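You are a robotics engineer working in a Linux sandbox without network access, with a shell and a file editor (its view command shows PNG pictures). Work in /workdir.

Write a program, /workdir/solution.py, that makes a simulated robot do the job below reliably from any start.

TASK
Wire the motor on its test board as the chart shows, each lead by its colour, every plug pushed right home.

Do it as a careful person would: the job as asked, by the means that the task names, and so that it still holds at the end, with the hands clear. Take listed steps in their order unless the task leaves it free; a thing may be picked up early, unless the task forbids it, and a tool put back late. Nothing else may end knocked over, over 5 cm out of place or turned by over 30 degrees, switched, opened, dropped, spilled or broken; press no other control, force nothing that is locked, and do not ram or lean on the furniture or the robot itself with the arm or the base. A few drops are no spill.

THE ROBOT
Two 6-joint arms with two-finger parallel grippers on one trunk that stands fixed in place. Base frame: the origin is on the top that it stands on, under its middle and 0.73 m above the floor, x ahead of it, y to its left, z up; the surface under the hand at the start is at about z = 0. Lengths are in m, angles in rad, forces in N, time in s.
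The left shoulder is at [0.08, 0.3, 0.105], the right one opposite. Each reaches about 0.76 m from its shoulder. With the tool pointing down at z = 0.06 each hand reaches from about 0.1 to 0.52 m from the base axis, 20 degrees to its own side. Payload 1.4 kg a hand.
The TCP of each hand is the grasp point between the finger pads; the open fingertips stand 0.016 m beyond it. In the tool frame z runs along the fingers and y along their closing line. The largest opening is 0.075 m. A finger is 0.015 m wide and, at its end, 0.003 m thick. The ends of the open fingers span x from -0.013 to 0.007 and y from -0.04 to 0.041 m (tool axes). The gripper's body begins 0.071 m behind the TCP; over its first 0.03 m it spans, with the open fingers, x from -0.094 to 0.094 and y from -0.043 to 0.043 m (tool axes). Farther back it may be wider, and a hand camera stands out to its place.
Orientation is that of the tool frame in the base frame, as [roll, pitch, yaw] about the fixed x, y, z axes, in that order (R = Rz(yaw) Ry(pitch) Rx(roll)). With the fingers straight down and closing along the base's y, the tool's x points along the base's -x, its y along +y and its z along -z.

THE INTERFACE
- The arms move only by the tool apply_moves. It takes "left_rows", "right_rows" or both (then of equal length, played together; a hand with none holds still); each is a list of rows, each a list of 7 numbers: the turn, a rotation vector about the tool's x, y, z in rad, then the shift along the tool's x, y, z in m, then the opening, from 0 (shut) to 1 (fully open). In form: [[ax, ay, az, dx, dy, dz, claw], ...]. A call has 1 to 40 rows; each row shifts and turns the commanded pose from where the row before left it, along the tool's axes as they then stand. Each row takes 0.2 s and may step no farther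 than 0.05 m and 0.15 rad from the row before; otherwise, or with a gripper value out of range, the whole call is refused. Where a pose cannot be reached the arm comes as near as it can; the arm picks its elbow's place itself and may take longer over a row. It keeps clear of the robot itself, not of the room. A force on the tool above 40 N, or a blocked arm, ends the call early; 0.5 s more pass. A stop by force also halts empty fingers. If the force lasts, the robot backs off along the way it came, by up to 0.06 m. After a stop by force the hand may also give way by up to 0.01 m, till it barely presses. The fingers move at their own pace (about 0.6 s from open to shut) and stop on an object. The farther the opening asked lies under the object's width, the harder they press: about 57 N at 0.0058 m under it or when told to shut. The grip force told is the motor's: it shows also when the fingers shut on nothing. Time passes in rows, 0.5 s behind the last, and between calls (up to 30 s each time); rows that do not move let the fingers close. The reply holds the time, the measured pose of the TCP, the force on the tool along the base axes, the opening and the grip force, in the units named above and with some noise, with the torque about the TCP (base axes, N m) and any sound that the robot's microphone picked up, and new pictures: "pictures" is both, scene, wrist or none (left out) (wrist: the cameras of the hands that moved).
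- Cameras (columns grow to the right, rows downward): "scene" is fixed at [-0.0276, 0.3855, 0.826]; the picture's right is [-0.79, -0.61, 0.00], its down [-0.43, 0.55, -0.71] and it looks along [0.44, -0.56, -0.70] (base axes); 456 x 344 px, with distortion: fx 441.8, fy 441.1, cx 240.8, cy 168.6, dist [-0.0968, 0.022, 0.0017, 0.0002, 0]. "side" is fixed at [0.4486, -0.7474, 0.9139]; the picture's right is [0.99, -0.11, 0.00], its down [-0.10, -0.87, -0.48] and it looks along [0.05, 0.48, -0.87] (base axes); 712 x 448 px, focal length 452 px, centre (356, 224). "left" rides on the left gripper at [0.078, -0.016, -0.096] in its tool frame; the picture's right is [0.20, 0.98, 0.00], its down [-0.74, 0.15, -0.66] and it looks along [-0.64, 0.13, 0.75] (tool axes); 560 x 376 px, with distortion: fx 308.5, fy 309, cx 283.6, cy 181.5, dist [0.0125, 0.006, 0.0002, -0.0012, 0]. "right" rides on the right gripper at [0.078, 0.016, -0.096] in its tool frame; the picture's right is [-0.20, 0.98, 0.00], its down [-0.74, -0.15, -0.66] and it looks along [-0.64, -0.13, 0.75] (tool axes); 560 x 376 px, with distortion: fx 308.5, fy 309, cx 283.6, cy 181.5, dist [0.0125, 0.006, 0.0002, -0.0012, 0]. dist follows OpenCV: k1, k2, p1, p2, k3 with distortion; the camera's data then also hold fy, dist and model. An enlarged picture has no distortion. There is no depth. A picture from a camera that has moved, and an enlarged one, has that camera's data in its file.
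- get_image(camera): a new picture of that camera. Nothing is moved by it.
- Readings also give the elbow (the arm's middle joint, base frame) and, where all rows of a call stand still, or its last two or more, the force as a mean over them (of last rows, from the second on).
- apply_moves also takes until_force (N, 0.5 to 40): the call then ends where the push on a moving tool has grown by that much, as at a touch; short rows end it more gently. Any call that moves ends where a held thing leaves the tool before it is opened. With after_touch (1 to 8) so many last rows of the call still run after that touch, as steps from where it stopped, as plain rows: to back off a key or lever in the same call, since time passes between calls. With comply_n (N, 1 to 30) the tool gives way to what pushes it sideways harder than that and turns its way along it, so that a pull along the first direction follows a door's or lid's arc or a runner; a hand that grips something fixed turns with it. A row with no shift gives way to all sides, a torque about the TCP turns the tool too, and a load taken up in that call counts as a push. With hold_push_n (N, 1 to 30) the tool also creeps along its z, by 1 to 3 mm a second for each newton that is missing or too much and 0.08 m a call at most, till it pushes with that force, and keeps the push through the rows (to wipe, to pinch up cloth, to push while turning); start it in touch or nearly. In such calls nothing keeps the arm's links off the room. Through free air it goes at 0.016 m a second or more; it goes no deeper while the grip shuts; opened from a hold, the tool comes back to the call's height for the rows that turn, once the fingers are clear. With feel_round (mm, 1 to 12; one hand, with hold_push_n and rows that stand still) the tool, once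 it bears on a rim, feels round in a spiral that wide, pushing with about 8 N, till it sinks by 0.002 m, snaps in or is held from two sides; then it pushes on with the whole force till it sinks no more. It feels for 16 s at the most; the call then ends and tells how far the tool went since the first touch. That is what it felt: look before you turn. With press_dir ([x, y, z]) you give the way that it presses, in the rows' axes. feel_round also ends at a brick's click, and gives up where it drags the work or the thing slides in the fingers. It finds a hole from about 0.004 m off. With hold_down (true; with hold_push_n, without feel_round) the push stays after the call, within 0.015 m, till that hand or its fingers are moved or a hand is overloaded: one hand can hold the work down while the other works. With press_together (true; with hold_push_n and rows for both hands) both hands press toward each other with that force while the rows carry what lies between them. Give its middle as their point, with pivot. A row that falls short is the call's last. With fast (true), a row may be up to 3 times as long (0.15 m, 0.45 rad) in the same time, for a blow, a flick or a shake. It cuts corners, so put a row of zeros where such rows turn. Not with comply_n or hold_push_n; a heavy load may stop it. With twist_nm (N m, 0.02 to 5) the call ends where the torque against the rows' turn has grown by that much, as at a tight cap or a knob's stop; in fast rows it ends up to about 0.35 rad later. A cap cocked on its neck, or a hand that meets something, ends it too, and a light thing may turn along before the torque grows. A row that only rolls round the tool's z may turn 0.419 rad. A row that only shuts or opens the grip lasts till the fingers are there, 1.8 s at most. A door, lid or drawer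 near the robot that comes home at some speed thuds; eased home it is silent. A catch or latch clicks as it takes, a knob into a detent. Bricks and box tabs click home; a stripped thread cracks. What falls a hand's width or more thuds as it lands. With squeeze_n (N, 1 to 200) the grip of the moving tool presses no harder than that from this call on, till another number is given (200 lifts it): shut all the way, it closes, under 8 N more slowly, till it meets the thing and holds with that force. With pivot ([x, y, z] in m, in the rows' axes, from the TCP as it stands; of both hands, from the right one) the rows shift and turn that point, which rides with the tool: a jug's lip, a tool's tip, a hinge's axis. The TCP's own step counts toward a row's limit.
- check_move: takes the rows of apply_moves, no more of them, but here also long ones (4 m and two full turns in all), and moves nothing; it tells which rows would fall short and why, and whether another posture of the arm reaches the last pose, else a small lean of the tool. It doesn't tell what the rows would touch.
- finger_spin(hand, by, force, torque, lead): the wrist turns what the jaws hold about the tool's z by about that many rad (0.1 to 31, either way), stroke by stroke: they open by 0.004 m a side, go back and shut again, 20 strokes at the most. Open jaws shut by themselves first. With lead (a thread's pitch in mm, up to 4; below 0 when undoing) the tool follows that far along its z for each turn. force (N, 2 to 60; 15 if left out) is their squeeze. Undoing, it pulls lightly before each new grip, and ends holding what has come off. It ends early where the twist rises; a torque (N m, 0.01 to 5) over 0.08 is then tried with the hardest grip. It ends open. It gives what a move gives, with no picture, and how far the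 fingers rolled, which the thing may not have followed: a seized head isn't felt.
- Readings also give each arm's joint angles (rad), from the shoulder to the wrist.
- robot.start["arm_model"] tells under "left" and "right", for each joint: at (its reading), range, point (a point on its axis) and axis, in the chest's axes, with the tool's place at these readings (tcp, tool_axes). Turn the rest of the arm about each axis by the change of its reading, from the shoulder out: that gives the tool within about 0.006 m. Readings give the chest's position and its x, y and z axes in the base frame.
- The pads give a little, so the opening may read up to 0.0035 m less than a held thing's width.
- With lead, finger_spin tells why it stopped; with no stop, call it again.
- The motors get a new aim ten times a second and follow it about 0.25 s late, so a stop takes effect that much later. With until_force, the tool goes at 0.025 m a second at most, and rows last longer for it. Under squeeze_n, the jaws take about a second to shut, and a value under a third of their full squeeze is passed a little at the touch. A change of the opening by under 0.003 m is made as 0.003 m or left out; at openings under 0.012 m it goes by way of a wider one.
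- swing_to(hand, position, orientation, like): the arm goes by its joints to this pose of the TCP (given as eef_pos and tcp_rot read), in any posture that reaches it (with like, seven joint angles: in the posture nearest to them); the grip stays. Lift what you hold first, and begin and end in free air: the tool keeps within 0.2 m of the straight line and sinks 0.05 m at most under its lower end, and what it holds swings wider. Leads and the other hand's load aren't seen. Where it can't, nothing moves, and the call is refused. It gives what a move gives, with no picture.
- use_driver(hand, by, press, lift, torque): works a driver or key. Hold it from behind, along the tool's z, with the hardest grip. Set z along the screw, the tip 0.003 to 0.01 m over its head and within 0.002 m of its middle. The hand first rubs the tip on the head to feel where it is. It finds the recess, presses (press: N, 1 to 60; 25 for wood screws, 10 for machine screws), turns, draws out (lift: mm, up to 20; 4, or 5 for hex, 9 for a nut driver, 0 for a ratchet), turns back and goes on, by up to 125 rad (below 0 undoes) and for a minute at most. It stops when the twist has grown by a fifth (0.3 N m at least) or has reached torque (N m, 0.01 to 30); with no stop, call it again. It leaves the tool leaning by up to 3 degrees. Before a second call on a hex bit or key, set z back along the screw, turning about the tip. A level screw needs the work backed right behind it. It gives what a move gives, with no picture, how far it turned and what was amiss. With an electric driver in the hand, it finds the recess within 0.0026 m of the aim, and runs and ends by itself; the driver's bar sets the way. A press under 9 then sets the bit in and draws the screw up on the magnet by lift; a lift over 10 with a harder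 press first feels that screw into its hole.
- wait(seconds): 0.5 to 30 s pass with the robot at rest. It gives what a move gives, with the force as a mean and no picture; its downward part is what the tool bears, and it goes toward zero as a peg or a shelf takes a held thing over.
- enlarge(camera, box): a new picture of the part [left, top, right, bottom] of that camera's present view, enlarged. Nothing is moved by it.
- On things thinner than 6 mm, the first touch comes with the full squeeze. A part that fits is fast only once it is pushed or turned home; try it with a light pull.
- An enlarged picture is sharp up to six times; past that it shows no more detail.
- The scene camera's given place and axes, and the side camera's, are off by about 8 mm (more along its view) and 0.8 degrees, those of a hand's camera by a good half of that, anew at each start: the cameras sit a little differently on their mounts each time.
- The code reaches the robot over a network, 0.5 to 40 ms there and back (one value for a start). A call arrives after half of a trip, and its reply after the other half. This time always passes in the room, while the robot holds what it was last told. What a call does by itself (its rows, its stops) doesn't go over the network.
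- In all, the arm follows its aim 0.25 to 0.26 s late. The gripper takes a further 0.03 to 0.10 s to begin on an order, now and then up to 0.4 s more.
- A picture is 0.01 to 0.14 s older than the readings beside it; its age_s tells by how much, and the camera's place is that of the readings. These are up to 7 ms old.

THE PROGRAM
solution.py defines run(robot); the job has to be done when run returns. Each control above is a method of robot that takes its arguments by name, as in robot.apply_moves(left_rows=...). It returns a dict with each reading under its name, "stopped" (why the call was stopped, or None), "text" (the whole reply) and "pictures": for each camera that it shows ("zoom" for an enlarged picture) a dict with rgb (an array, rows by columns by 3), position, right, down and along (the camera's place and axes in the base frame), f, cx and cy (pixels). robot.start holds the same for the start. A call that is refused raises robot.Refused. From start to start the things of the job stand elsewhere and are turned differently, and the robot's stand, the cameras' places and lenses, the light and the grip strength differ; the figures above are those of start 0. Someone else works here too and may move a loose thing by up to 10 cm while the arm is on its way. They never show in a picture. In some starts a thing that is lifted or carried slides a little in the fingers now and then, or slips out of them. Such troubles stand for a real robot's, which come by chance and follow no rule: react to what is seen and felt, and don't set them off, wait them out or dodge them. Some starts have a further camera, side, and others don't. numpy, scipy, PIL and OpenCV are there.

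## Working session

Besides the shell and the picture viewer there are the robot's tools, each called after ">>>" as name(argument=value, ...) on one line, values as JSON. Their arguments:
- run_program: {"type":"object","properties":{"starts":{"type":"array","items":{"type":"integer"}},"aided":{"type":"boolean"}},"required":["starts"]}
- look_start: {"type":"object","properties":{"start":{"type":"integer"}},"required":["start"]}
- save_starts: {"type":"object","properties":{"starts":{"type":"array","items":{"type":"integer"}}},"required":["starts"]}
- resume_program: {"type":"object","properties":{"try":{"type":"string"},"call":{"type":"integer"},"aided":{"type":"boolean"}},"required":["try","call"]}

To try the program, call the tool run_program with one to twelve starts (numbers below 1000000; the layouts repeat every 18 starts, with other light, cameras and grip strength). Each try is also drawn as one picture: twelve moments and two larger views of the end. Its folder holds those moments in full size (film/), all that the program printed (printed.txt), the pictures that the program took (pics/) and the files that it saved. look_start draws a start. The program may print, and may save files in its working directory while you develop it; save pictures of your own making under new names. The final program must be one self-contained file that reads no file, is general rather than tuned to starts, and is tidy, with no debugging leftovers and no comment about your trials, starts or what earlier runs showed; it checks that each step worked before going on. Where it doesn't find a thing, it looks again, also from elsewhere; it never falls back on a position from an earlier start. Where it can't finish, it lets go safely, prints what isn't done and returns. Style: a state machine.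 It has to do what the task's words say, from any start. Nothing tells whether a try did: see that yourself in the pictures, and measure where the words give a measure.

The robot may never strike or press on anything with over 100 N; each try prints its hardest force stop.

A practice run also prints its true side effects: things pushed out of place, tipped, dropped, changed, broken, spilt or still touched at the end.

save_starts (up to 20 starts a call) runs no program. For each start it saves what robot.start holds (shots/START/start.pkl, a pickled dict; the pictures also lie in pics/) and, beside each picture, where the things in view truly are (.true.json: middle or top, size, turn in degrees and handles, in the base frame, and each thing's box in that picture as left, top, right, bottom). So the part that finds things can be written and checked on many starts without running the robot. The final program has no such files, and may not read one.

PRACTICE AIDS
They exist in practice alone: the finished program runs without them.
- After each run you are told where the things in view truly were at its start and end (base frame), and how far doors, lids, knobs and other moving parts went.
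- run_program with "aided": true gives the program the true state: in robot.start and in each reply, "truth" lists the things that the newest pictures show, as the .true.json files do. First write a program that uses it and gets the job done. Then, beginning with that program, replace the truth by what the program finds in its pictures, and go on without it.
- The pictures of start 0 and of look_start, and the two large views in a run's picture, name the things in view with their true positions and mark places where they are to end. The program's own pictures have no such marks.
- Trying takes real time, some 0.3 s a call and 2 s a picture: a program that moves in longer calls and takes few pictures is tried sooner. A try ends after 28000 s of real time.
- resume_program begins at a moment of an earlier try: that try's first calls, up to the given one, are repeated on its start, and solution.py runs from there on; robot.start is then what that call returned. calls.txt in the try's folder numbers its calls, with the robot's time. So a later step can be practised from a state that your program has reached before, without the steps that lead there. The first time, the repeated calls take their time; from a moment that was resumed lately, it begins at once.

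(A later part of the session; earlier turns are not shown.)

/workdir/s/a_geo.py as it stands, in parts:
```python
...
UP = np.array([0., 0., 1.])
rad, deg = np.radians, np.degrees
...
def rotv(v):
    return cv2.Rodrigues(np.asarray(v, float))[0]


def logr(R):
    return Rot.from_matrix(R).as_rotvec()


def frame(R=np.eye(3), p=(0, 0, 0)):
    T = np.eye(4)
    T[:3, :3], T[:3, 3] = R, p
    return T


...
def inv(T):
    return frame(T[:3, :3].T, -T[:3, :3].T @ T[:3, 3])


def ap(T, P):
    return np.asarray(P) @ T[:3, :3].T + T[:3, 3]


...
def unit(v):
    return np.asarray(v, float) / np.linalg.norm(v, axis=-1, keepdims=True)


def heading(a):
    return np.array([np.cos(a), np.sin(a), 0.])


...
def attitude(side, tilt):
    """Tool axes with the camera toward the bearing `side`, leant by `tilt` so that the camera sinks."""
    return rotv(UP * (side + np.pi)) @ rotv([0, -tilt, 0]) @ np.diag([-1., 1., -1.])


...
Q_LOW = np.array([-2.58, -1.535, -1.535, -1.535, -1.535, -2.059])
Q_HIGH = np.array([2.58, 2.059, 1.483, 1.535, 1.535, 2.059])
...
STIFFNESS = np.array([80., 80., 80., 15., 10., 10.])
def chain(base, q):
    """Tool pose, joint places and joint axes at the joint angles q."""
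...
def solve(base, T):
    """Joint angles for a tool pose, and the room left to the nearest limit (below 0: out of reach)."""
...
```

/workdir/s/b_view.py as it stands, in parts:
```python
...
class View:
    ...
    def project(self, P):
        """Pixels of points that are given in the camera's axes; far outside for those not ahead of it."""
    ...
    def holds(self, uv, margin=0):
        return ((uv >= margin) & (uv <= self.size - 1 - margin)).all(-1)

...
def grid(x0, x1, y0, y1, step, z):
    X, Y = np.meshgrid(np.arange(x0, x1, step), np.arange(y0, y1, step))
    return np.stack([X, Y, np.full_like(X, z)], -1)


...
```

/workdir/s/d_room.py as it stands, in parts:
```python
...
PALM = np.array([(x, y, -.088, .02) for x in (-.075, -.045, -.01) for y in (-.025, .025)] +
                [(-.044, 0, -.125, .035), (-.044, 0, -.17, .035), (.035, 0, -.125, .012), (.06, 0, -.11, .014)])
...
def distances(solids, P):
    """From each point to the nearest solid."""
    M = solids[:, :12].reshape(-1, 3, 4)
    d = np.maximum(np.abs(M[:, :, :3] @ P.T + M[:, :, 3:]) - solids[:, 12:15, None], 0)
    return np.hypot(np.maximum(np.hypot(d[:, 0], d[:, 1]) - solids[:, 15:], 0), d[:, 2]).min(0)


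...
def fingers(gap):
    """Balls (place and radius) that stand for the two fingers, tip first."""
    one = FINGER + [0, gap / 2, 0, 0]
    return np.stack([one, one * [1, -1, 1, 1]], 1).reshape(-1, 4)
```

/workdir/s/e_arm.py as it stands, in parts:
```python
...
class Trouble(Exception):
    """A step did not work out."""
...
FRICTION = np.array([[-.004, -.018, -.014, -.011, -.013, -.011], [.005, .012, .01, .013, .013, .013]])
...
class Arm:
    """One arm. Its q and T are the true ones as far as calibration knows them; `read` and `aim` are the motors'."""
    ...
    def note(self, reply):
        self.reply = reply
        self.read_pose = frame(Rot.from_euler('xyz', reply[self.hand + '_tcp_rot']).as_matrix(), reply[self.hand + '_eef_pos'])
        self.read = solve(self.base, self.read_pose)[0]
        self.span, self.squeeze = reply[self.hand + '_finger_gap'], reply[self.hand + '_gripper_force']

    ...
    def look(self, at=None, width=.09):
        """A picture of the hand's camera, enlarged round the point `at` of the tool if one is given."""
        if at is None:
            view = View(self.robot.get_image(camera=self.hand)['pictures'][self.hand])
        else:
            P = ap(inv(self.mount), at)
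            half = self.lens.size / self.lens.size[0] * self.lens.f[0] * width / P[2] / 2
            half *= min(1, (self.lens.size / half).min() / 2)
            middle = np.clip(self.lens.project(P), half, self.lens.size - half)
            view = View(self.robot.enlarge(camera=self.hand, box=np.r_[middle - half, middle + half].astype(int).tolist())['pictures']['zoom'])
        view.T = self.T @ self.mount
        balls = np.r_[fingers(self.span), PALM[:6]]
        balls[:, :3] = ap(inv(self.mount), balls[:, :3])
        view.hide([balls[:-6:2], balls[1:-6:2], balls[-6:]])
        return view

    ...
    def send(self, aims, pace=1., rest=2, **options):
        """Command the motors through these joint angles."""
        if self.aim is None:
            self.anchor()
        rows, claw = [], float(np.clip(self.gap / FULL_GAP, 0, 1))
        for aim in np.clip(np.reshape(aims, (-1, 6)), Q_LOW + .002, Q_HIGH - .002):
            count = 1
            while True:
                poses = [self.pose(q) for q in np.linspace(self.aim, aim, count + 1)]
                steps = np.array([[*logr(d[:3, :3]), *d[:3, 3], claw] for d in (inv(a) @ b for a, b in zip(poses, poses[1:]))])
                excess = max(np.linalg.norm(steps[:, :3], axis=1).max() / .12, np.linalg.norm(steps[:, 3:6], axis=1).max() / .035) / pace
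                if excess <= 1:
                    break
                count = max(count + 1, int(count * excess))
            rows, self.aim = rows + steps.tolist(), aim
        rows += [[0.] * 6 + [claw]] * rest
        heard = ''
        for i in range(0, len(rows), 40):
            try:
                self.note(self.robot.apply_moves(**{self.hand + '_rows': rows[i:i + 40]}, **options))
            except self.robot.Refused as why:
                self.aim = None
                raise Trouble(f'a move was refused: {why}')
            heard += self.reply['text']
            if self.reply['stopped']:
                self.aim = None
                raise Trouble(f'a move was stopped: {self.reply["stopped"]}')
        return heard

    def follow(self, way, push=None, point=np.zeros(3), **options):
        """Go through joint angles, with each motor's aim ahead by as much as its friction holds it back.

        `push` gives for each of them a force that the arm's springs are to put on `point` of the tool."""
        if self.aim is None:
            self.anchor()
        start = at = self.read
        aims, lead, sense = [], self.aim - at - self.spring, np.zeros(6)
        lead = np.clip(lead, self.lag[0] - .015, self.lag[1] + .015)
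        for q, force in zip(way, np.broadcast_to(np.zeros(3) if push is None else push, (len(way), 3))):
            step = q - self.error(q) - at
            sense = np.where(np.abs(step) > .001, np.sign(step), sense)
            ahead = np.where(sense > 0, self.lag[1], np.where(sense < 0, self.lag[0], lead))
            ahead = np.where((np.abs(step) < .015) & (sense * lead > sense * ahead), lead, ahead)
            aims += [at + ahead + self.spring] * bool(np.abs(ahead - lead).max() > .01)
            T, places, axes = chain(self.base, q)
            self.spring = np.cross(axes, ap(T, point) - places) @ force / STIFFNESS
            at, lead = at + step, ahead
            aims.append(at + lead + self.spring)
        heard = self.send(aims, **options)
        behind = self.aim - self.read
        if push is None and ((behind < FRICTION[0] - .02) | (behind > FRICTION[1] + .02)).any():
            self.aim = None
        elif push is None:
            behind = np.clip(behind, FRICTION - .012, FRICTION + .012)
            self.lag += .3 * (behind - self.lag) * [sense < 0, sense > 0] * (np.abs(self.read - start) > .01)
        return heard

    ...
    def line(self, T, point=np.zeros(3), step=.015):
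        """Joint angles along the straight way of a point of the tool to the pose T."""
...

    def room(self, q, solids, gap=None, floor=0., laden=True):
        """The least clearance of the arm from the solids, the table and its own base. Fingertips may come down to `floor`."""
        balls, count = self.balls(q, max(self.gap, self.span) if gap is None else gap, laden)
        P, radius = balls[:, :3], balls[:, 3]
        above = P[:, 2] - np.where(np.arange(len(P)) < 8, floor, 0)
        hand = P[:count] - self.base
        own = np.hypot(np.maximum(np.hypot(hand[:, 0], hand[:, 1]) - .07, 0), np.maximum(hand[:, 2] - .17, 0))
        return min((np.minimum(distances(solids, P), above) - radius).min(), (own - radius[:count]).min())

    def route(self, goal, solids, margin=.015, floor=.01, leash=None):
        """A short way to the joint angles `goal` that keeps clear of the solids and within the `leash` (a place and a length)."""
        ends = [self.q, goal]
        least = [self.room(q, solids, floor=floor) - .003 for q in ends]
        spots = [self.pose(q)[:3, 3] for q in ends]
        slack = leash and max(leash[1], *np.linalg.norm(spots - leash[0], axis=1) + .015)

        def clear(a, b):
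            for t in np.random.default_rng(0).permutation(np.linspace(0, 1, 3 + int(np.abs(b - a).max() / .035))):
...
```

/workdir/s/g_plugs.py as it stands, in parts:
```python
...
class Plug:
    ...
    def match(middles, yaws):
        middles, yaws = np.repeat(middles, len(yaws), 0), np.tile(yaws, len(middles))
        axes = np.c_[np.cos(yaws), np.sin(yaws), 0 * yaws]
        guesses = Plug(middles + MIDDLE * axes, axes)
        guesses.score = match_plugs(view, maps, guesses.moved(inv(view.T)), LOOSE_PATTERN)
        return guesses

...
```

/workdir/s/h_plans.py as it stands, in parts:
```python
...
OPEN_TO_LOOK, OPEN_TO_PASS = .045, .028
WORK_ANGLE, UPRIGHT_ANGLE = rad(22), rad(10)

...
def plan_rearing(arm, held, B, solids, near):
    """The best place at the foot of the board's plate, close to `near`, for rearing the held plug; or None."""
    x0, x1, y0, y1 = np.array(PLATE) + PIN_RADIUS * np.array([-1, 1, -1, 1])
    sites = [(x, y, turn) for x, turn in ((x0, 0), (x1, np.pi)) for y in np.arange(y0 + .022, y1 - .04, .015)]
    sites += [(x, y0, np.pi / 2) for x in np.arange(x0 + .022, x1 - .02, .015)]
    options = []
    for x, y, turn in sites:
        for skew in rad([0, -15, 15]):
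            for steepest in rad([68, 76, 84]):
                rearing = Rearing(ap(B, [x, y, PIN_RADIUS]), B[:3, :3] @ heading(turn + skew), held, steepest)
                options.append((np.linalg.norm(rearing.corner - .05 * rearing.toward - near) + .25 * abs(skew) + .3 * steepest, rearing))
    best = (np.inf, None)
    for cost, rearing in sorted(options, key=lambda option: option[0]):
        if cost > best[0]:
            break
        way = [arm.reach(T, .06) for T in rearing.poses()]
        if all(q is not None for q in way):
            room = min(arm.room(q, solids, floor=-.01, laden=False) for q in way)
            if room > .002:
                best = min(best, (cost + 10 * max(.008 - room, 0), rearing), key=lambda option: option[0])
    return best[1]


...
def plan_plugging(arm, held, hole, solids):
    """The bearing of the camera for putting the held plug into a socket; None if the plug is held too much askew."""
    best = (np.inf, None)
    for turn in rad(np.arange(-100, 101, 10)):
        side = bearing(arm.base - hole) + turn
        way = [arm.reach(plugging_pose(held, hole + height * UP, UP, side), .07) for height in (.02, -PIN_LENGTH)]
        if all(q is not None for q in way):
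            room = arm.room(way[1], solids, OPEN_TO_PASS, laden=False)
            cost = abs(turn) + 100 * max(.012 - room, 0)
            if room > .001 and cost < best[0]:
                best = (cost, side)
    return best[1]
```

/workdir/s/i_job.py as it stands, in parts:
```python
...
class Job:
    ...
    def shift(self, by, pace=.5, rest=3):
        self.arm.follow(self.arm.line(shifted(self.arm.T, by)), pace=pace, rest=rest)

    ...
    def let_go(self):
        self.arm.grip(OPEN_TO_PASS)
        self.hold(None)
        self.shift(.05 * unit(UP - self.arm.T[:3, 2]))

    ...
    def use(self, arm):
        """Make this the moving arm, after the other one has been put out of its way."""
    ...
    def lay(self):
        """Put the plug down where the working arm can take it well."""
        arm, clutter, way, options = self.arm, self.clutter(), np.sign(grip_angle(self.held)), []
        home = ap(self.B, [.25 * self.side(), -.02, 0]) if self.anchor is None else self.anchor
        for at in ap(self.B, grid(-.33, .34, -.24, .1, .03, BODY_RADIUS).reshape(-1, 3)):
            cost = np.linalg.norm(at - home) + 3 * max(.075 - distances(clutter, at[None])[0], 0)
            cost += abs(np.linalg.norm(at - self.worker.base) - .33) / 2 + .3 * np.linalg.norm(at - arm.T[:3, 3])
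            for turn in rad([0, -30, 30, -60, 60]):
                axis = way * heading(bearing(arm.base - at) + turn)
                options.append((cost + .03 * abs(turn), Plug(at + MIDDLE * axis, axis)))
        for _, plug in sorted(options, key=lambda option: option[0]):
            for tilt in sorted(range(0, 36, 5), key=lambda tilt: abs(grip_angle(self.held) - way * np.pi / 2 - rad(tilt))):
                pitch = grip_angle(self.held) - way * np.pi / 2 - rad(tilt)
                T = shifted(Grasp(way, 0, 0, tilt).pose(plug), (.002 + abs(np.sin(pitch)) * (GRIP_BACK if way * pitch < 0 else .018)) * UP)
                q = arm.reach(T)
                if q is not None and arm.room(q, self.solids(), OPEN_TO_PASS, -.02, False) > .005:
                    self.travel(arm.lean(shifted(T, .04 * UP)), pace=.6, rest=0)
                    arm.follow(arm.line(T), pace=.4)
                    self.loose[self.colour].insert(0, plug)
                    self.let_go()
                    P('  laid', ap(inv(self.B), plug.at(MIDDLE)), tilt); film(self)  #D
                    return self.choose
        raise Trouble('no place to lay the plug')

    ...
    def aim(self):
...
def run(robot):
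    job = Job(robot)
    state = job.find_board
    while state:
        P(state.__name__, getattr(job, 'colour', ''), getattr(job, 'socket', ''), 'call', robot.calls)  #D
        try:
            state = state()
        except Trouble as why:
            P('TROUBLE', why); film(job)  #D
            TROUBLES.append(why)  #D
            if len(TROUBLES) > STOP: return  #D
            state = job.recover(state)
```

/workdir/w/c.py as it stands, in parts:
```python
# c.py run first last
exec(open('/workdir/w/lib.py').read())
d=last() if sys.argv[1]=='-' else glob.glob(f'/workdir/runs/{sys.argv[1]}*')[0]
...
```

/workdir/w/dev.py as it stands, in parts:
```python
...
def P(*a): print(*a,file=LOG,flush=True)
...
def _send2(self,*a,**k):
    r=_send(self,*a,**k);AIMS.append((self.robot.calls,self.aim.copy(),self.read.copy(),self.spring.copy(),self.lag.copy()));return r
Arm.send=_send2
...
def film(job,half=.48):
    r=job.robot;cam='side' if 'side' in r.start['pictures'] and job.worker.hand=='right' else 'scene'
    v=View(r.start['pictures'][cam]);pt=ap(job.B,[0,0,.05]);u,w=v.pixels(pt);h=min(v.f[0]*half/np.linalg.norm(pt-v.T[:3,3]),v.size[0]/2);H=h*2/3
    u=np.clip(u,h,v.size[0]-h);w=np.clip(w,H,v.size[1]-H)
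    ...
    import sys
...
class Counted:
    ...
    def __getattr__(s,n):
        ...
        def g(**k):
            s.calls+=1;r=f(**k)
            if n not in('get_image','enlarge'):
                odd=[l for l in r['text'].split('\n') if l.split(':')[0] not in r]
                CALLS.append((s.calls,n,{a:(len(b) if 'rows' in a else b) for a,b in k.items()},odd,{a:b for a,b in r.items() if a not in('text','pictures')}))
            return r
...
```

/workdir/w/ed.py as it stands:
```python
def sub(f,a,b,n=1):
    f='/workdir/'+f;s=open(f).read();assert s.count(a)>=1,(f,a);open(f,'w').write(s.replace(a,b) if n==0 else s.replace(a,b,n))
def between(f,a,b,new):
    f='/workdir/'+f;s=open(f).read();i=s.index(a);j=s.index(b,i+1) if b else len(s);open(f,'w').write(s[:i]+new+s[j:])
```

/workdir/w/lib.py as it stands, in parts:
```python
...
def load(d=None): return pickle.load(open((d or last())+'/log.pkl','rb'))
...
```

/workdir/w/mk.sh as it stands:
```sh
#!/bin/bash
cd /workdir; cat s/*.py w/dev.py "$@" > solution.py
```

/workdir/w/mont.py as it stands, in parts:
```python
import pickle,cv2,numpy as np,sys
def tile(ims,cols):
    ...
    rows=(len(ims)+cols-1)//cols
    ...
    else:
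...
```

>>> run_program(starts=[13])

```text
start 13: the program ran to its end; ended at 0 s after 8 calls; force stops 0; side effects: none; picture: runs/035_start13/film.png
truly, at the start (base frame, m): brown lead middle [0.406, -0.268, 0.002]; brown plug middle [0.396, -0.154, 0.006], turned 2.0 degrees; brown plug middle [0.432, -0.157, 0.006], turned -2.0 degrees; blue lead middle [0.194, -0.201, 0.003]; blue plug middle [0.134, -0.103, 0.006], turned 23.0 degrees; blue plug middle [0.167, -0.09, 0.006], turned 21.0 degrees; green lead middle [0.532, -0.261, 0.002]; green plug middle [0.486, -0.156, 0.006], turned 21.0 degrees; green plug middle [0.52, -0.147, 0.006], turned 17.0 degrees; red lead middle [0.359, -0.196, 0.002]; red plug middle [0.343, -0.082, 0.006], turned 62.0 degrees; red plug middle [0.379, -0.083, 0.006], turned 173.0 degrees; white lead middle [0.239, -0.214, 0.003]; white plug middle [0.227, -0.1, 0.006], turned 1.0 degrees; white plug middle [0.262, -0.102, 0.006], turned -3.0 degrees; motor test board middle [0.292, 0.136, 0.048], turned -90.0 degrees
truly, at the end (base frame, m): brown lead middle [0.406, -0.268, 0.002]; brown plug middle [0.396, -0.154, 0.006], turned 2.0 degrees; brown plug middle [0.432, -0.157, 0.006], turned -2.0 degrees; blue lead middle [0.194, -0.201, 0.003]; blue plug middle [0.134, -0.103, 0.006], turned 23.0 degrees; blue plug middle [0.167, -0.09, 0.006], turned 21.0 degrees; green lead middle [0.532, -0.261, 0.002]; green plug middle [0.486, -0.156, 0.006], turned 21.0 degrees; green plug middle [0.52, -0.147, 0.006], turned 17.0 degrees; red lead middle [0.359, -0.196, 0.002]; red plug middle [0.343, -0.082, 0.006], turned 62.0 degrees; red plug middle [0.379, -0.083, 0.006], turned 173.0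 degrees; white lead middle [0.239, -0.214, 0.003]; white plug middle [0.227, -0.1, 0.006], turned 1.0 degrees; white plug middle [0.262, -0.102, 0.006], turned -3.0 degrees; motor test board middle [0.292, 0.136, 0.048], turned -90.0 degrees
```

```bash
cd /workdir; cat $(ls -d runs/* | tail -1)/log.txt
```

```text
0.3 0.08 38 [ 0.    -0.3    0.784  0.424 -0.     0.   ] every row is in reach
0.25 0.08 38 [ 0.    -0.527  0.913  0.521 -0.     0.   ] every row is in reach
0.22 0.08 38 [ 0.    -0.676  0.974  0.61  -0.     0.   ] every row is in reach
0.2 0.08 38 [ 0.    -0.779  1.005  0.682 -0.     0.   ] left hand would fall short: row 1 (row 1: the arm would meet the robot's body; short by 0.013 m and 0.07 rad; no clear posture reaches the last pose from here; it does with the tool turned by [-0.14, 0.192, -0.122] rad about the base axes)
0.22 0.01 30 [ 0.    -0.437  1.103  0.382 -0.     0.   ] every row is in reach
0.19 0.01 0 [-0.    -0.033  0.762  0.841  0.     0.   ] every row is in reach
0.15 0.01 0 [-0.    -0.195  0.903  0.863  0.     0.   ] left hand would fall short: row 1 (row 1: the arm would meet the robot's body; short by 0.016 m and 0.0 rad; no clear posture reaches the last pose from here; it does with the tool turned by [-0.192, 0.192, 0.0] rad about the base axes)
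0.2 0.04 10 [-0.    -0.222  0.778  0.841 -0.     0.   ] every row is in reach
```

```bash
cd /workdir; cat > w/o.py <<'E'
def run(robot):
    arm=Arm(robot,'left');rng=np.random.default_rng(1);out=[]
    def ask(*Ts):
        rows=[];a=arm.read_pose
        for T in Ts:
            d=inv(a)@T;rows.append([*logr(d[:3,:3]),*d[:3,3],.15]);a=T
        return robot.check_move(left_rows=rows)['text']
    for n in range(150):
        z=rng.choice([.005,.03,.06,.09,.13,.2,.3]);tilt=rng.uniform(-15,55 if z>.04 else 35);turn=rng.choice([0,0,15,-15,30,-30,50,-50]);yaw=rng.choice([0,.5,-.5,-1.1,1.])
        pose=lambda r:frame(attitude(np.pi+yaw+rad(turn),rad(tilt)),arm.base+r*heading(yaw)+z*UP)
        if solve(arm.base,pose(.32))[1]<0:continue
        t=ask(pose(.32),pose(.06))
        m=re.search(r'row 2: (.*?); short by ([\d.]+) m and ([\d.]+)',t)
        if not m or 'row 1' in t:P('?',z,tilt,turn,yaw,t[:150]);continue
        lo,hi=.06,.32
        for _ in range(7):
            mid=(lo+hi)/2;t=ask(pose(.32),pose(mid))
            if 'every row' in t:hi=mid
            else:lo=mid;why=t
        out.append((z,tilt,turn,yaw,hi,why[:110]))
    pickle.dump(out,open('guard.pkl','wb'))
E
bash w/mk.sh w/o.py
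```

```text
(no output)
```

>>> run_program(starts=[13])

```text
start 13: the program ran to its end; ended at 18 s after 970 calls; force stops 0; side effects: none; picture: runs/036_start13/film.png
truly, at the start (base frame, m): brown lead middle [0.406, -0.268, 0.002]; brown plug middle [0.396, -0.154, 0.006], turned 2.0 degrees; brown plug middle [0.432, -0.157, 0.006], turned -2.0 degrees; blue lead middle [0.194, -0.201, 0.003]; blue plug middle [0.134, -0.103, 0.006], turned 23.0 degrees; blue plug middle [0.167, -0.09, 0.006], turned 21.0 degrees; green lead middle [0.532, -0.261, 0.002]; green plug middle [0.486, -0.156, 0.006], turned 21.0 degrees; green plug middle [0.52, -0.147, 0.006], turned 17.0 degrees; red lead middle [0.359, -0.196, 0.002]; red plug middle [0.343, -0.082, 0.006], turned 62.0 degrees; red plug middle [0.379, -0.083, 0.006], turned 173.0 degrees; white lead middle [0.239, -0.214, 0.003]; white plug middle [0.227, -0.1, 0.006], turned 1.0 degrees; white plug middle [0.262, -0.102, 0.006], turned -3.0 degrees; motor test board middle [0.292, 0.136, 0.048], turned -90.0 degrees
truly, at the end (base frame, m): brown lead middle [0.406, -0.268, 0.002]; brown plug middle [0.396, -0.154, 0.006], turned 2.0 degrees; brown plug middle [0.432, -0.157, 0.006], turned -2.0 degrees; blue lead middle [0.194, -0.201, 0.003]; blue plug middle [0.134, -0.103, 0.006], turned 23.0 degrees; blue plug middle [0.167, -0.09, 0.006], turned 21.0 degrees; green lead middle [0.532, -0.261, 0.002]; green plug middle [0.486, -0.156, 0.006], turned 21.0 degrees; green plug middle [0.52, -0.147, 0.006], turned 17.0 degrees; red lead middle [0.359, -0.196, 0.002]; red plug middle [0.343, -0.082, 0.006], turned 62.0 degrees; red plug middle [0.379, -0.083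, 0.006], turned 173.0 degrees; white lead middle [0.239, -0.214, 0.003]; white plug middle [0.227, -0.1, 0.006], turned 1.0 degrees; white plug middle [0.262, -0.102, 0.006], turned -3.0 degrees; motor test board middle [0.292, 0.136, 0.048], turned -90.0 degrees
```

```bash
cd /workdir; d=$(ls -d runs/* | tail -1); head -5 $d/log.txt; wc -l $d/log.txt; cp $d/guard.pkl w/; cat > w/t13.py <<'E'
exec(open('w/lib.py').read())
G=pickle.load(open('w/guard.pkl','rb'));print(len(G),set(g[5].split('row 2:')[1].split(';')[0] for g in G))
import matplotlib;matplotlib.use('Agg');import matplotlib.pyplot as plt
f,ax=plt.subplots(1,2,figsize=(12,6))
for z,tilt,turn,yaw,r,why in G:
    T=frame(attitude(np.pi+yaw+rad(turn),rad(tilt)),r*heading(yaw)+z*UP)
    if solve(np.zeros(3),T)[1]<.02:continue
    c=ap(T,[.087,-.016,-.106])@rotv(UP*yaw)
    ax[0].scatter(np.hypot(*c[:2]),c[2],c=[tilt],vmin=-15,vmax=55,cmap='jet',marker='o' if abs(turn)<20 else 'x');ax[1].scatter(c[0],c[1],c=[c[2]],vmin=0,vmax=.4,cmap='jet')
ax[0].grid();ax[1].grid();plt.savefig('w/a.png',dpi=80)
E
python3 w/t13.py
```

```text
? 0.13 20.76222191265731 30 1.0 every row is in reach
? 0.2 41.892475039174336 0 1.0 every row is in reach
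2 runs/036_start13/log.txt
121 {" the arm would meet the robot's body", ' joint 4 at its end (1 is at the shoulder)'}Traceback (most recent call last):
  File "/workdir/w/t13.py", line 3, in <module>
    import matplotlib;matplotlib.use('Agg');import matplotlib.pyplot as plt
    ^^^^^^^^^^^^^^^^^
ModuleNotFoundError: No module named 'matplotlib'
```

```bash
cd /workdir; cat > w/t13.py <<'E'
exec(open('w/lib.py').read())
G=pickle.load(open('w/guard.pkl','rb'))
im=np.full((700,1300,3),255,'u1')
for k in range(0,9):
    cv2.line(im,(50+k*100,0),(50+k*100,700),(220,)*3);cv2.line(im,(0,690-k*100),(1300,690-k*100),(220,)*3)
for z,tilt,turn,yaw,r,why in G:
    T=frame(attitude(np.pi+yaw+rad(turn),rad(tilt)),r*heading(yaw)+z*UP)
    if 'body' not in why:continue
    c=ap(T,[.087,-.016,-.106])@rotv(UP*yaw)
    col=cv2.applyColorMap(np.uint8([[(tilt+15)/70*255]]),cv2.COLORMAP_JET)[0,0].tolist()
    cv2.circle(im,(int(50+np.hypot(*c[:2])*2000),int(690-c[2]*2000)),5,col,-1 if abs(turn)<20 else 1)
    col=cv2.applyColorMap(np.uint8([[min(c[2]/.3,1)*255]]),cv2.COLORMAP_JET)[0,0].tolist()
    cv2.circle(im,(int(850+c[0]*2000),int(390-c[1]*2000)),5,col,-1)
cv2.imwrite('w/a.png',cv2.resize(im,None,fx=.7,fy=.7,interpolation=cv2.INTER_AREA))
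E
python3 w/t13.py
```

```text
(no output)
```

View /workdir/w/a.png

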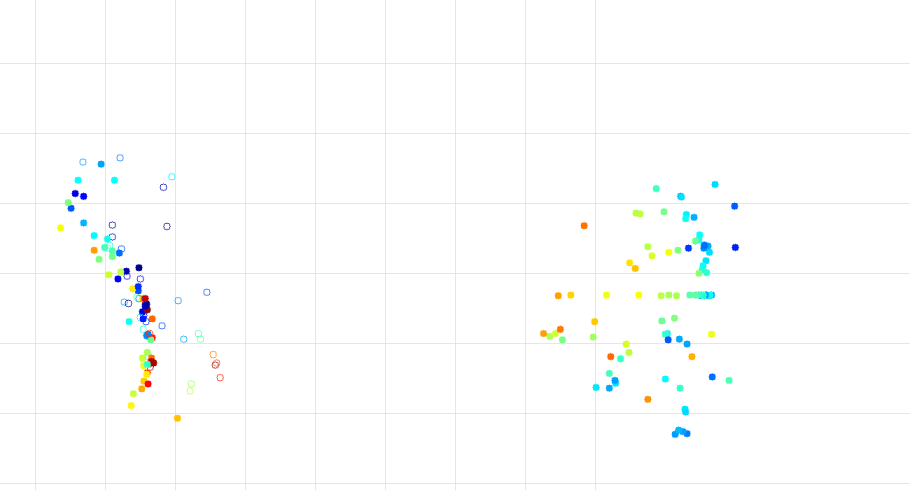

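```bash
cd /workdir; cat > w/t13.py <<'E'
exec(open('w/lib.py').read())
G=pickle.load(open('w/guard.pkl','rb'));rows=[]
for z,tilt,turn,yaw,r,why in G:
    T=frame(attitude(np.pi+yaw+rad(turn),rad(tilt)),r*heading(yaw)+z*UP)
    if 'body' not in why:continue
    q=solve(np.zeros(3),T)[0];_,Pj,ax=chain(np.zeros(3),q)
    tool=np.r_[fingers(.011),PALM,[(.087,-.016,-.106,.018)]];Pw=ap(T,tool[:,:3])
    own=np.hypot(np.maximum(np.hypot(Pw[:,0],Pw[:,1])-.07,0),np.maximum(Pw[:,2]-.17,0))-tool[:,3]
    pole=np.hypot(Pw[:,0]+.04,Pw[:,1]+.3)-.045-tool[:,3]
    c=Pw[-1]@rotv(UP*q[0])
    rows.append((own.min(),own.argmin(),pole.min(),z,tilt,turn,yaw,r,*c,*q[1:]))
rows=np.array(sorted(rows,reverse=True));np.set_printoptions(precision=3,linewidth=200);print(rows[:36]);print(np.percentile(rows[36:,0],[0,25,50,75,100]))
E
python3 w/t13.py
```

```text
[[  0.027  23.      0.311   0.03   -0.25   50.      1.      0.139   0.079  -0.094   0.136  -0.332   0.914   0.992  -0.003  -0.671]
 [  0.023  23.      0.093   0.005  22.047  30.     -1.1     0.18    0.088  -0.068   0.071  -0.451   1.085   0.612   0.211  -0.556]
 [  0.023  24.      0.35    0.005  24.355 -30.      1.      0.214   0.103   0.04    0.066  -0.314   1.015   0.512  -0.235   0.556]
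 [  0.019  24.      0.26    0.09   -7.586 -15.      0.5     0.103   0.028   0.006   0.207  -0.364   0.721   1.345   0.021   0.159]
 [  0.018  24.      0.058   0.005   5.082 -50.     -1.1     0.16    0.077   0.073   0.103  -0.276   0.97    0.811  -0.06    0.746]
 [  0.014  24.      0.079   0.005  33.223 -15.     -1.1     0.231   0.101   0.01    0.046  -0.404   1.125   0.297  -0.184   0.288]
 [  0.013   4.      0.201   0.09  -11.383  50.      0.      0.099   0.043  -0.081   0.211  -0.383   0.753   1.376  -0.094  -0.488]
 [  0.01    8.      0.222   0.13   19.892   0.      0.      0.101  -0.017  -0.016   0.2    -0.836   0.716   1.344  -0.      0.   ]
 [  0.009  24.      0.304   0.06  -13.498  30.      1.      0.127   0.073  -0.06    0.183  -0.153   0.725   1.222  -0.074  -0.312]
 [  0.008  24.      0.081   0.09   -0.078 -15.     -1.1     0.113   0.024   0.009   0.196  -0.455   0.742   1.285   0.      0.188]
 [  0.006  19.      0.127   0.03   16.516  50.     -0.5     0.125   0.067  -0.095   0.107  -0.654   1.053   0.991   0.225  -0.884]
 [  0.006  19.      0.117   0.03   18.579  50.     -1.1     0.127   0.072  -0.094   0.103  -0.668   1.059   0.985   0.261  -0.919]
 [  0.001  19.      0.15    0.06   44.29   50.      0.      0.141   0.121  -0.052   0.075  -0.683   1.027   1.171   0.771  -1.491]
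 [ -0.001  23.      0.226   0.03    3.757  50.      0.5     0.109   0.044  -0.092   0.13   -0.545   1.017   1.047   0.041  -0.679]
 [ -0.001  19.      0.212   0.06   39.793  50.      0.5     0.137   0.113  -0.064   0.086  -0.723   1.017   1.155   0.686  -1.38 ]
 [ -0.001   4.      0.12    0.13   11.63    0.     -1.1     0.08   -0.026  -0.016   0.216  -0.772   0.689   1.451   0.     -0.   ]
 [ -0.002   8.      0.251   0.13   10.185  50.      1.      0.092   0.028  -0.094   0.219  -0.701   0.668   1.476   0.123  -0.76 ]
 [ -0.002  24.      0.23    0.09    6.258   0.      0.      0.129   0.031  -0.016   0.186  -0.496   0.75    1.207  -0.      0.   ]
 [ -0.003   4.      0.202   0.13    2.501  30.      0.5     0.082   0.001  -0.061   0.232  -0.623   0.653   1.5     0.016  -0.364]
 [ -0.003  24.      0.285   0.09   52.401   0.      0.5     0.22    0.083  -0.016   0.086  -0.951   1.139   0.469  -0.      0.   ]
 [ -0.003  19.      0.271   0.06   37.216  50.      1.      0.133   0.107  -0.07    0.092  -0.745   1.012   1.158   0.635  -1.329]
 [ -0.003   5.      0.163   0.13    4.342 -30.     -0.5     0.082  -0.012   0.032   0.229  -0.652   0.66    1.493  -0.028   0.381]
 [ -0.004  24.      0.285   0.06  -14.592 -30.      0.5     0.111   0.048   0.026   0.184  -0.198   0.77    1.243   0.074   0.289]
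 [ -0.004  24.      0.199   0.09   39.173   0.     -0.5     0.216   0.082  -0.016   0.117  -0.717   0.957   0.647  -0.      0.   ]
 [ -0.004  24.      0.087   0.09   44.866   0.     -1.1     0.218   0.082  -0.016   0.104  -0.815   1.034   0.568   0.     -0.   ]
 [ -0.005  24.      0.286   0.09   52.011  15.      1.      0.194   0.077  -0.031   0.087  -1.034   1.127   0.645   0.418  -0.355]
 [ -0.005  24.      0.278   0.06   38.255 -15.      0.      0.214   0.083   0.009   0.089  -0.672   1.048   0.563  -0.232   0.304]
 [ -0.005  24.      0.206   0.03   18.734 -15.     -0.5     0.198   0.082   0.013   0.102  -0.371   0.93    0.696  -0.088   0.264]
 [ -0.006  24.      0.225   0.13   28.147   0.      0.      0.135   0.008  -0.016   0.182  -0.846   0.753   1.173  -0.      0.   ]
 [ -0.006  24.      0.32    0.09   44.684 -30.      0.5     0.188   0.077   0.029   0.104  -0.801   0.989   0.823  -0.575   0.714]
 [ -0.006  24.      0.319   0.09   53.652 -30.      1.      0.188   0.08    0.017   0.083  -0.888   1.075   0.783  -0.769   0.792]
 [ -0.007  24.      0.321   0.005  12.061 -30.      1.      0.172   0.07    0.041   0.09   -0.322   0.996   0.712  -0.1     0.491]
 [ -0.007  24.      0.282   0.06   40.19    0.      0.5     0.214   0.08   -0.016   0.085  -0.739   1.091   0.517  -0.      0.   ]
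 [ -0.007  24.      0.245   0.005   3.013   0.      0.      0.172   0.079  -0.016   0.106  -0.15    0.881   0.788  -0.      0.   ]
 [ -0.007  24.      0.21    0.06   46.211 -15.     -0.5     0.214   0.08    0.006   0.071  -0.813   1.156   0.472  -0.313   0.316]
 [ -0.008  24.      0.278   0.13   53.228 -15.      0.      0.214   0.08    0.001   0.124  -0.917   0.969   0.655  -0.399   0.32 ]]
[-0.02  -0.018 -0.014 -0.01  -0.008]
```

```bash
cd /workdir; python3 - <<'E'
exec(open('w/ed.py').read())
between('s/e_arm.py',"        heard = ''\n","        return heard\n","""        heard, astray = '', False
        for i in range(0, len(rows), 40):
            call = {self.hand + '_rows': rows[i:i + 40]}
            try:
                astray |= len(aims) > 0 and 'fall short' in self.robot.check_move(**call)['text']
                self.note(self.robot.apply_moves(**call, **options))
            except self.robot.Refused as why:
                self.aim = None
                raise Trouble(f'a move was refused: {why}')
            heard += self.reply['text']
            if self.reply['stopped']:
                self.aim = None
                raise Trouble(f'a move was stopped: {self.reply["stopped"]}')
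        if astray:
            P('  ASTRAY', self.robot.calls)  #D
            self.aim = None
""")
between('s/e_arm.py',"        behind = self.aim - self.read\n","        return heard\n","""        if push is None and self.aim is not None:
            behind = self.aim - self.read
            if (behind < FRICTION[0] - .02).any() or (behind > FRICTION[1] + .02).any():
                self.aim = None
            else:
                behind = np.clip(behind, FRICTION - .012, FRICTION + .012)
                self.lag += .3 * (behind - self.lag) * [sense < 0, sense > 0] * (np.abs(self.read - start) > .01)
""")
sub('s/e_arm.py',"""            T, places, axes = chain(self.base, q)
            self.spring = np.cross(axes, ap(T, point) - places) @ force / STIFFNESS
""","""            self.spring = self.bend(q, point, force)
""")
sub('s/e_arm.py',"    def follow(self, way,","""    def bend(self, q, point, force):
        \"\"\"How far the motors' aim must lie ahead for a point of the tool to push with a force.\"\"\"
        T, places, axes = chain(self.base, q)
        return np.cross(axes, ap(T, point) - places) @ force / STIFFNESS

    def follow(self, way,""")
between('s/e_arm.py',"    def room(self","    def route(",'''    def own_room(self, balls):
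        """The least clearance of some balls from the arm's own base."""
        P = balls[:, :3] - self.base
        return (np.hypot(np.maximum(np.hypot(P[:, 0], P[:, 1]) - .07, 0), np.maximum(P[:, 2] - .17, 0)) - balls[:, 3]).min()

    def room(self, q, solids, gap=None, floor=0., laden=True):
        """The least clearance of the arm from the solids, the table and its own base. Fingertips may come down to `floor`."""
        balls, count = self.balls(q, max(self.gap, self.span) if gap is None else gap, laden)
        above = balls[:, 2] - np.where(np.arange(len(balls)) < 8, floor, 0)
        return min((np.minimum(distances(solids, balls[:, :3]), above) - balls[:, 3]).min(), self.own_room(balls[:count]))

''')
sub('s/e_arm.py',"            P = ap(inv(self.mount), at)\n","            P = ap(inv(self.mount), at)\n            if not self.lens.holds(self.lens.project(P), -20):\n                raise Trouble('what is to be looked at is out of sight')\n")
sub('s/h_plans.py',"WORK_ANGLE, UPRIGHT_ANGLE = rad(22), rad(10)","WORK_ANGLE, UPRIGHT_ANGLE = rad(16), rad(10)")
between('s/h_plans.py',"            room = arm.room(way[1], solids, OPEN_TO_PASS, laden=False)\n","    return best[1]\n","""            bend = arm.bend(way[1], held.tip, -28 * UP)
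            balls, count = arm.balls(way[1] + bend, 0)
            room = min(arm.room(way[1], solids, OPEN_TO_PASS, laden=False), arm.own_room(balls[:count]))
            cost = abs(turn) + 100 * max(.012 - room, 0) + 2 * np.linalg.norm(bend[3:])
            if room > .001 and cost < best[0] and (Q_LOW < way[1] + bend).all() and (way[1] + bend < Q_HIGH).all():
                best = (cost, side)
""")
sub('s/i_job.py',"        self.shift(.05 * unit(UP - self.arm.T[:3, 2]))","        self.shift(.05 * unit(3 * UP - self.arm.T[:3, 2]))")
sub('s/i_job.py',"cost += abs(np.linalg.norm(at - self.worker.base) - .33) / 2 + .3 * np.linalg.norm(at - arm.T[:3, 3])","cost += np.interp(np.linalg.norm(at - self.worker.base), [.15, .27, .38, .6], [.3, 0, 0, .3]) + .3 * np.linalg.norm(at - arm.T[:3, 3])")
sub('w/dev.py',"if n not in('get_image','enlarge'):","if n not in('get_image','enlarge','check_move'):")
sub('w/dev.py',"AIMS.append((self.robot.calls,self.aim.copy(),","self.aim is None or AIMS.append((self.robot.calls,self.aim.copy(),")
sub('s/i_job.py',"except Trouble as why:","except (Trouble, ValueError) as why:")
sub('s/i_job.py',"P('TROUBLE', why); film(job)","P('TROUBLE', why if isinstance(why, Trouble) else traceback.format_exc()); film(job)")
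E
echo "STOP=5" > w/o.py; bash w/mk.sh w/o.py
```

```text
(no output)
```

>>> run_program(starts=[13])

```text
start 13: the program ran to its end; ended at 370 s after 363 calls; force stops 0; side effects: none; picture: runs/037_start13/film.png
truly, at the start (base frame, m): brown lead middle [0.406, -0.268, 0.002]; brown plug middle [0.396, -0.154, 0.006], turned 2.0 degrees; brown plug middle [0.432, -0.157, 0.006], turned -2.0 degrees; blue lead middle [0.194, -0.201, 0.003]; blue plug middle [0.134, -0.103, 0.006], turned 23.0 degrees; blue plug middle [0.167, -0.09, 0.006], turned 21.0 degrees; green lead middle [0.532, -0.261, 0.002]; green plug middle [0.486, -0.156, 0.006], turned 21.0 degrees; green plug middle [0.52, -0.147, 0.006], turned 17.0 degrees; red lead middle [0.359, -0.196, 0.002]; red plug middle [0.343, -0.082, 0.006], turned 62.0 degrees; red plug middle [0.379, -0.083, 0.006], turned 173.0 degrees; white lead middle [0.239, -0.214, 0.003]; white plug middle [0.227, -0.1, 0.006], turned 1.0 degrees; white plug middle [0.262, -0.102, 0.006], turned -3.0 degrees; motor test board middle [0.292, 0.136, 0.048], turned -90.0 degrees
truly, at the end (base frame, m): brown lead middle [0.315, 0.248, 0.097]; brown plug middle [0.303, 0.244, 0.061], turned -118.0 degrees; brown plug middle [0.257, 0.173, 0.061], turned -166.0 degrees; blue lead middle [0.194, -0.201, 0.003]; blue plug middle [0.134, -0.103, 0.006], turned 23.0 degrees; blue plug middle [0.167, -0.09, 0.006], turned 21.0 degrees; green lead middle [0.532, -0.261, 0.002]; green plug middle [0.486, -0.156, 0.006], turned 21.0 degrees; green plug middle [0.52, -0.147, 0.006], turned 17.0 degrees; red lead middle [0.359, -0.197, 0.002]; red plug middle [0.343, -0.082, 0.006], turned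 159.0 degrees; red plug middle [0.379, -0.085, 0.006], turned 20.0 degrees; white lead middle [0.239, -0.214, 0.003]; white plug middle [0.227, -0.1, 0.006], turned 1.0 degrees; white plug middle [0.262, -0.102, 0.006], turned -3.0 degrees; motor test board middle [0.292, 0.136, 0.048], turned -90.0 degrees
```

```bash
cd /workdir; cat > w/l.sh <<'E'
#!/bin/bash
# compact log: l.sh run [from-pattern]
d=$(ls -d /workdir/runs/${1/-/}* | tail -1); echo $d
python3 - "$d" "$2" <<'F'
import sys,re
L=open(sys.argv[1]+'/log.txt').read().split('\n');skip=sys.argv[2] or 'choose|approach|  gap|  both|enter |press |release|hover|aim |plan |  enter|  wall|chart|read_chart|find_board|hoist|rear '
out=''
for l in L:
    if re.match('^('+skip+')',l):continue
    l=re.sub(r'(\d\.\d)\d\d(?=[ \]])',r'\1',l) if re.match(r'  (lying|held|board|grip|MISS)',l) else l
    l=re.sub(r'\s+',' ',l).replace('[ ','[').replace(' ]',']')
    out+=('\n' if not l.startswith(' ') or re.match(' (site|held|aimed)',l) else ' |')+l
print(out)
F
E
bash w/l.sh -
```

```text
/workdir/runs/037_start13

cal left 8 0.8 True [-0.785 -0.215 -1.305 -0.993 -0.072 0.076] [0.297 0.131] -91.56940819489223
seek brown L call 31 | plan left [0.292 0.105 0.006] 176 1.61 1 [0. 0. 35.] | lying [0.0 5.21 0.] 0 1.75 fit [0.4 -5.4 -4.1] [0.9 -0.2] 0.66
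pick brown L call 38 | lying [-2.2 5.2 4.1] -1 1.71 fit [0.3 -5.7 -4.5] [0.7 -0.2] 0.59 | grip 0.0105 [-2.6 -1.1 14.0] 125 | spot [-0.34 0.04 0.]
lay brown L call 91 | laid [-0.24 0.09 0.006] 35
seek brown L call 100 | plan left [-0.241 0.108 0.006] -52 1.53 1 [0. 0. 0.] | lying [-1.7 -3.2 0.] 0 1.72 fit [0.08 0.6 -2.7] [-1.8 -4.0] 0.5
pick brown L call 107 | lying [-0.6 -3.79 2.7] 2 1.74 fit [2.8 2.87 -4.7] [-2.08 -0.4] 0.57 | grip 0.0105 [-4.5 -4.71 13.3] 89
 site [-0.167 -0.005 0.002] 0 [68. 21.34] | arc 3.5:52/22 2.5:39/26 1.6:30/31 1.5:25/32 1.8:20/34
 held [13.1 0.5 41.7] [32.5 0.3] 0.56
 held [12.8 0.5 42.3] [33.3 0.1] 0.64 | board [-1.7 1.2 -0.5] [0.4 0.2 -0.1] 10 6 0 0 0 0 0 0 0 0
 aimed 0.7 [-0.1 0. -1.7 -0.4 -0.5 -0.4] | 8 N [0.9 -0.1 9.1 0.2 -0.1 0.2] | press 15:12.1/10.8 18:13.4/12.3 21:15.5/15.4 24:20.4/15.7* 27:21.2/18.7 [5.4 -0.6 21.2 -0.1 -1.4 0.4] | board [-1.7 1.5 -0.3] [0.2 0.1 -0.0] 7 2 0 0 0 0 0 0 0 0 | out L 0.6 0.67
seek brown U1 call 184 | plan left [-0.351 0.02 0.006] -168 1.61 1 [0. 0. 0.] | lying [1.1 -2.5 0.] 0 1.66 fit [-0.3 0.2 -0.6] [-0.2 0.5] 0.7
pick brown U1 call 197 | lying [1.2 -0.8 0.6] -2 1.7 fit [-0.2 -0.4 -0.9] [1.7 0.6] 0.75 | grip 0.0105 [-1.4 2.9 9.9] 91
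 site [-0.167 -0.02 0.002] 0 [68. 23.137] | arc 3.5:54/22 2.5:40/29 1.5:28/35 1.5:16/37 1.5:12/38 1.9:13/38
 held [9.1 0.8 47.8] [24.3 0.6] 0.66
 held [15.2 -0.0 45.2] [32.5 -0.44] 0.59 | board [-0.1 1.4 0.1] [0.1 -0.11 0.1] 8 10 10 10 5 0 10 0 0 0
 aimed 0.7 [0.4 0.1 -3.1 -0.5 -0. -0.6] | 8 N [3.3 -2.6 1.4 0.1 -0.1 0.5]
 held [10.9 0.1 43.4] [21.37 0.0] 0.55 | board [-0.7 1.2 -0.0] [0.2 0.0 0.3] 8 10 10 10 10 5 10 0 0 0 | MISS [-2.1 2.9 -2.4] [-5.0 3.4 3.3] | board [-0.7 0.9 0.3] [0.1 -0.0 0.2] 8 10 10 10 6 0 10 0 0 0
 aimed 0.7 [0.5 0.3 -3.4 -0.3 -0.2 0.3] | 8 N [0.3 -0.7 -2. -0.1 0. 0.3]
 held [9.1 0.6 48.1] [24.8 0.2] 0.68 | board [-0.7 1.0 -0.6] [0.2 0.0 0.1] 8 10 10 9 7 3 10 0 0 0 | MISS [-3.4 1.0 1.2] [-3.5 1.0 1.4] | board [-0.3 1.28 0.13] [0.2 0.1 0.1] 8 10 10 10 5 0 10 0 0 0
 aimed 0.8 [0.6 -0.2 -4.1 -0.3 0.2 -0.2] | 8 N [3.4 -2.9 0.8 -0.4 -0.7 0.4]
 held [9.2 0.5 48.0] [24.9 0.1] 0.66 | board [-0.7 1.1 -0.2] [0.28 0.1 0.1] 8 10 10 10 10 6 10 0 0 0 | MISS [2.4 1.5 -1.3] [2.24 1.6 -1.0] | board [-0.57 0.8 0.25] [0.1 0.0 0.1] 8 10 10 10 7 2 10 0 0 0
 aimed 0.8 [0.4 -0.7 -3.2 0. -0. -0.1] | 8 N [2.5 -1.9 1.6 -0.4 -0.7 0.]
 held [9.2 0.5 47.97] [24.9 0.1] 0.65 | board [-0.7 1.1 -0.3] [0.3 0.0 0.2] 8 10 10 9 10 6 10 0 0 0 | MISS [1.45 2.7 -0.9] [1.2 2.8 -0.5] | board [-0.3 1.0 0.2] [0.1 -0.0 0.1] 8 10 10 10 7 2 10 0 0 0
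 aimed 0.6 [0.2 0.1 -4.8 -0.4 -0.1 -0.1] | 8 N [2.6 -2.4 0.8 0.3 0.1 0.3]
 held [9.3 0.5 47.9] [25.1 0.1] 0.66 | board [-0.6 1.08 -0.0] [0.2 0.0 0.1] 8 10 10 10 10 6 10 0 0 0 | MISS [2.8 1.99 -1.6] [2.6 2.0 -1.2] | board [-0.6 0.7 0.4] [0.1 -0.1 0.0] 8 10 10 10 7 2 10 0 0 0
 aimed 0.5 [-0.4 -0. -3.2 -0. 0.5 0.1] | 8 N [0.6 -1.3 11.5 -0.3 -0.6 0.1] | press 15:13.3/12.3 18:18.6/11.5* 21:18.9/15.6 [2.7 -2.6 18.9 -0.7 -1.3 0.2] | board [-0.5 0.8 0.2] [0.15 -0.0 0.0] 8 10 8 6 0 0 10 0 0 0 | out U1 0.2 0.83
seek blue N call 350 | plan left [0.244 -0.157 0.006] -159 1.64 1 [0. 0. 0.]
TROUBLE no clear way
seek blue N call 358
TROUBLE no clear way
seek blue N call 359
TROUBLE no clear way
seek blue N call 360
TROUBLE no clear way
seek blue N call 361
TROUBLE no clear way
seek blue N call 362
TROUBLE no clear way
cpu 51.159085265
```

```bash
cd /workdir; grep -E "aimed|  enter|8 N" runs/037_start13/log.txt; python3 w/f.py - held,seated 4 .7 2,3,4,5,6,7,8,10
```

```text
  aimed 0.7 [-0.1  0.  -1.7 -0.4 -0.5 -0.4]
  enter [ 0.1 -0.6  3.6 -0.1 -0.1  0.1]
  8 N [ 0.9 -0.1  9.1  0.2 -0.1  0.2]
  aimed 0.7 [ 0.4  0.1 -3.1 -0.5 -0.  -0.6]
  enter [ 3.  -2.6  1.  -0.1  0.   0.3]
  8 N [ 3.3 -2.6  1.4  0.1 -0.1  0.5]
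  aimed 0.7 [ 0.5  0.3 -3.4 -0.3 -0.2  0.3]
  enter [-0.4 -0.6 -3.  -0.1  0.2  0.1]
  8 N [ 0.3 -0.7 -2.  -0.1  0.   0.3]
  aimed 0.8 [ 0.6 -0.2 -4.1 -0.3  0.2 -0.2]
  enter [ 2.9 -2.6  0.3 -0.6 -0.3 -0.2]
  8 N [ 3.4 -2.9  0.8 -0.4 -0.7  0.4]
  aimed 0.8 [ 0.4 -0.7 -3.2  0.  -0.  -0.1]
  enter [ 2.2 -1.9  0.6 -0.4 -0.4  0. ]
  8 N [ 2.5 -1.9  1.6 -0.4 -0.7  0. ]
  aimed 0.6 [ 0.2  0.1 -4.8 -0.4 -0.1 -0.1]
  enter [ 1.9 -2.1  0.4 -0.1  0.2  0. ]
  8 N [ 2.6 -2.4  0.8  0.3  0.1  0.3]
  aimed 0.5 [-0.4 -0.  -3.2 -0.   0.5  0.1]
  enter [-0.1 -1.3  5.3 -0.2 -0.1  0.1]
  8 N [ 0.6 -1.3 11.5 -0.3 -0.6  0.1]
/workdir/runs/037_start13 11
```

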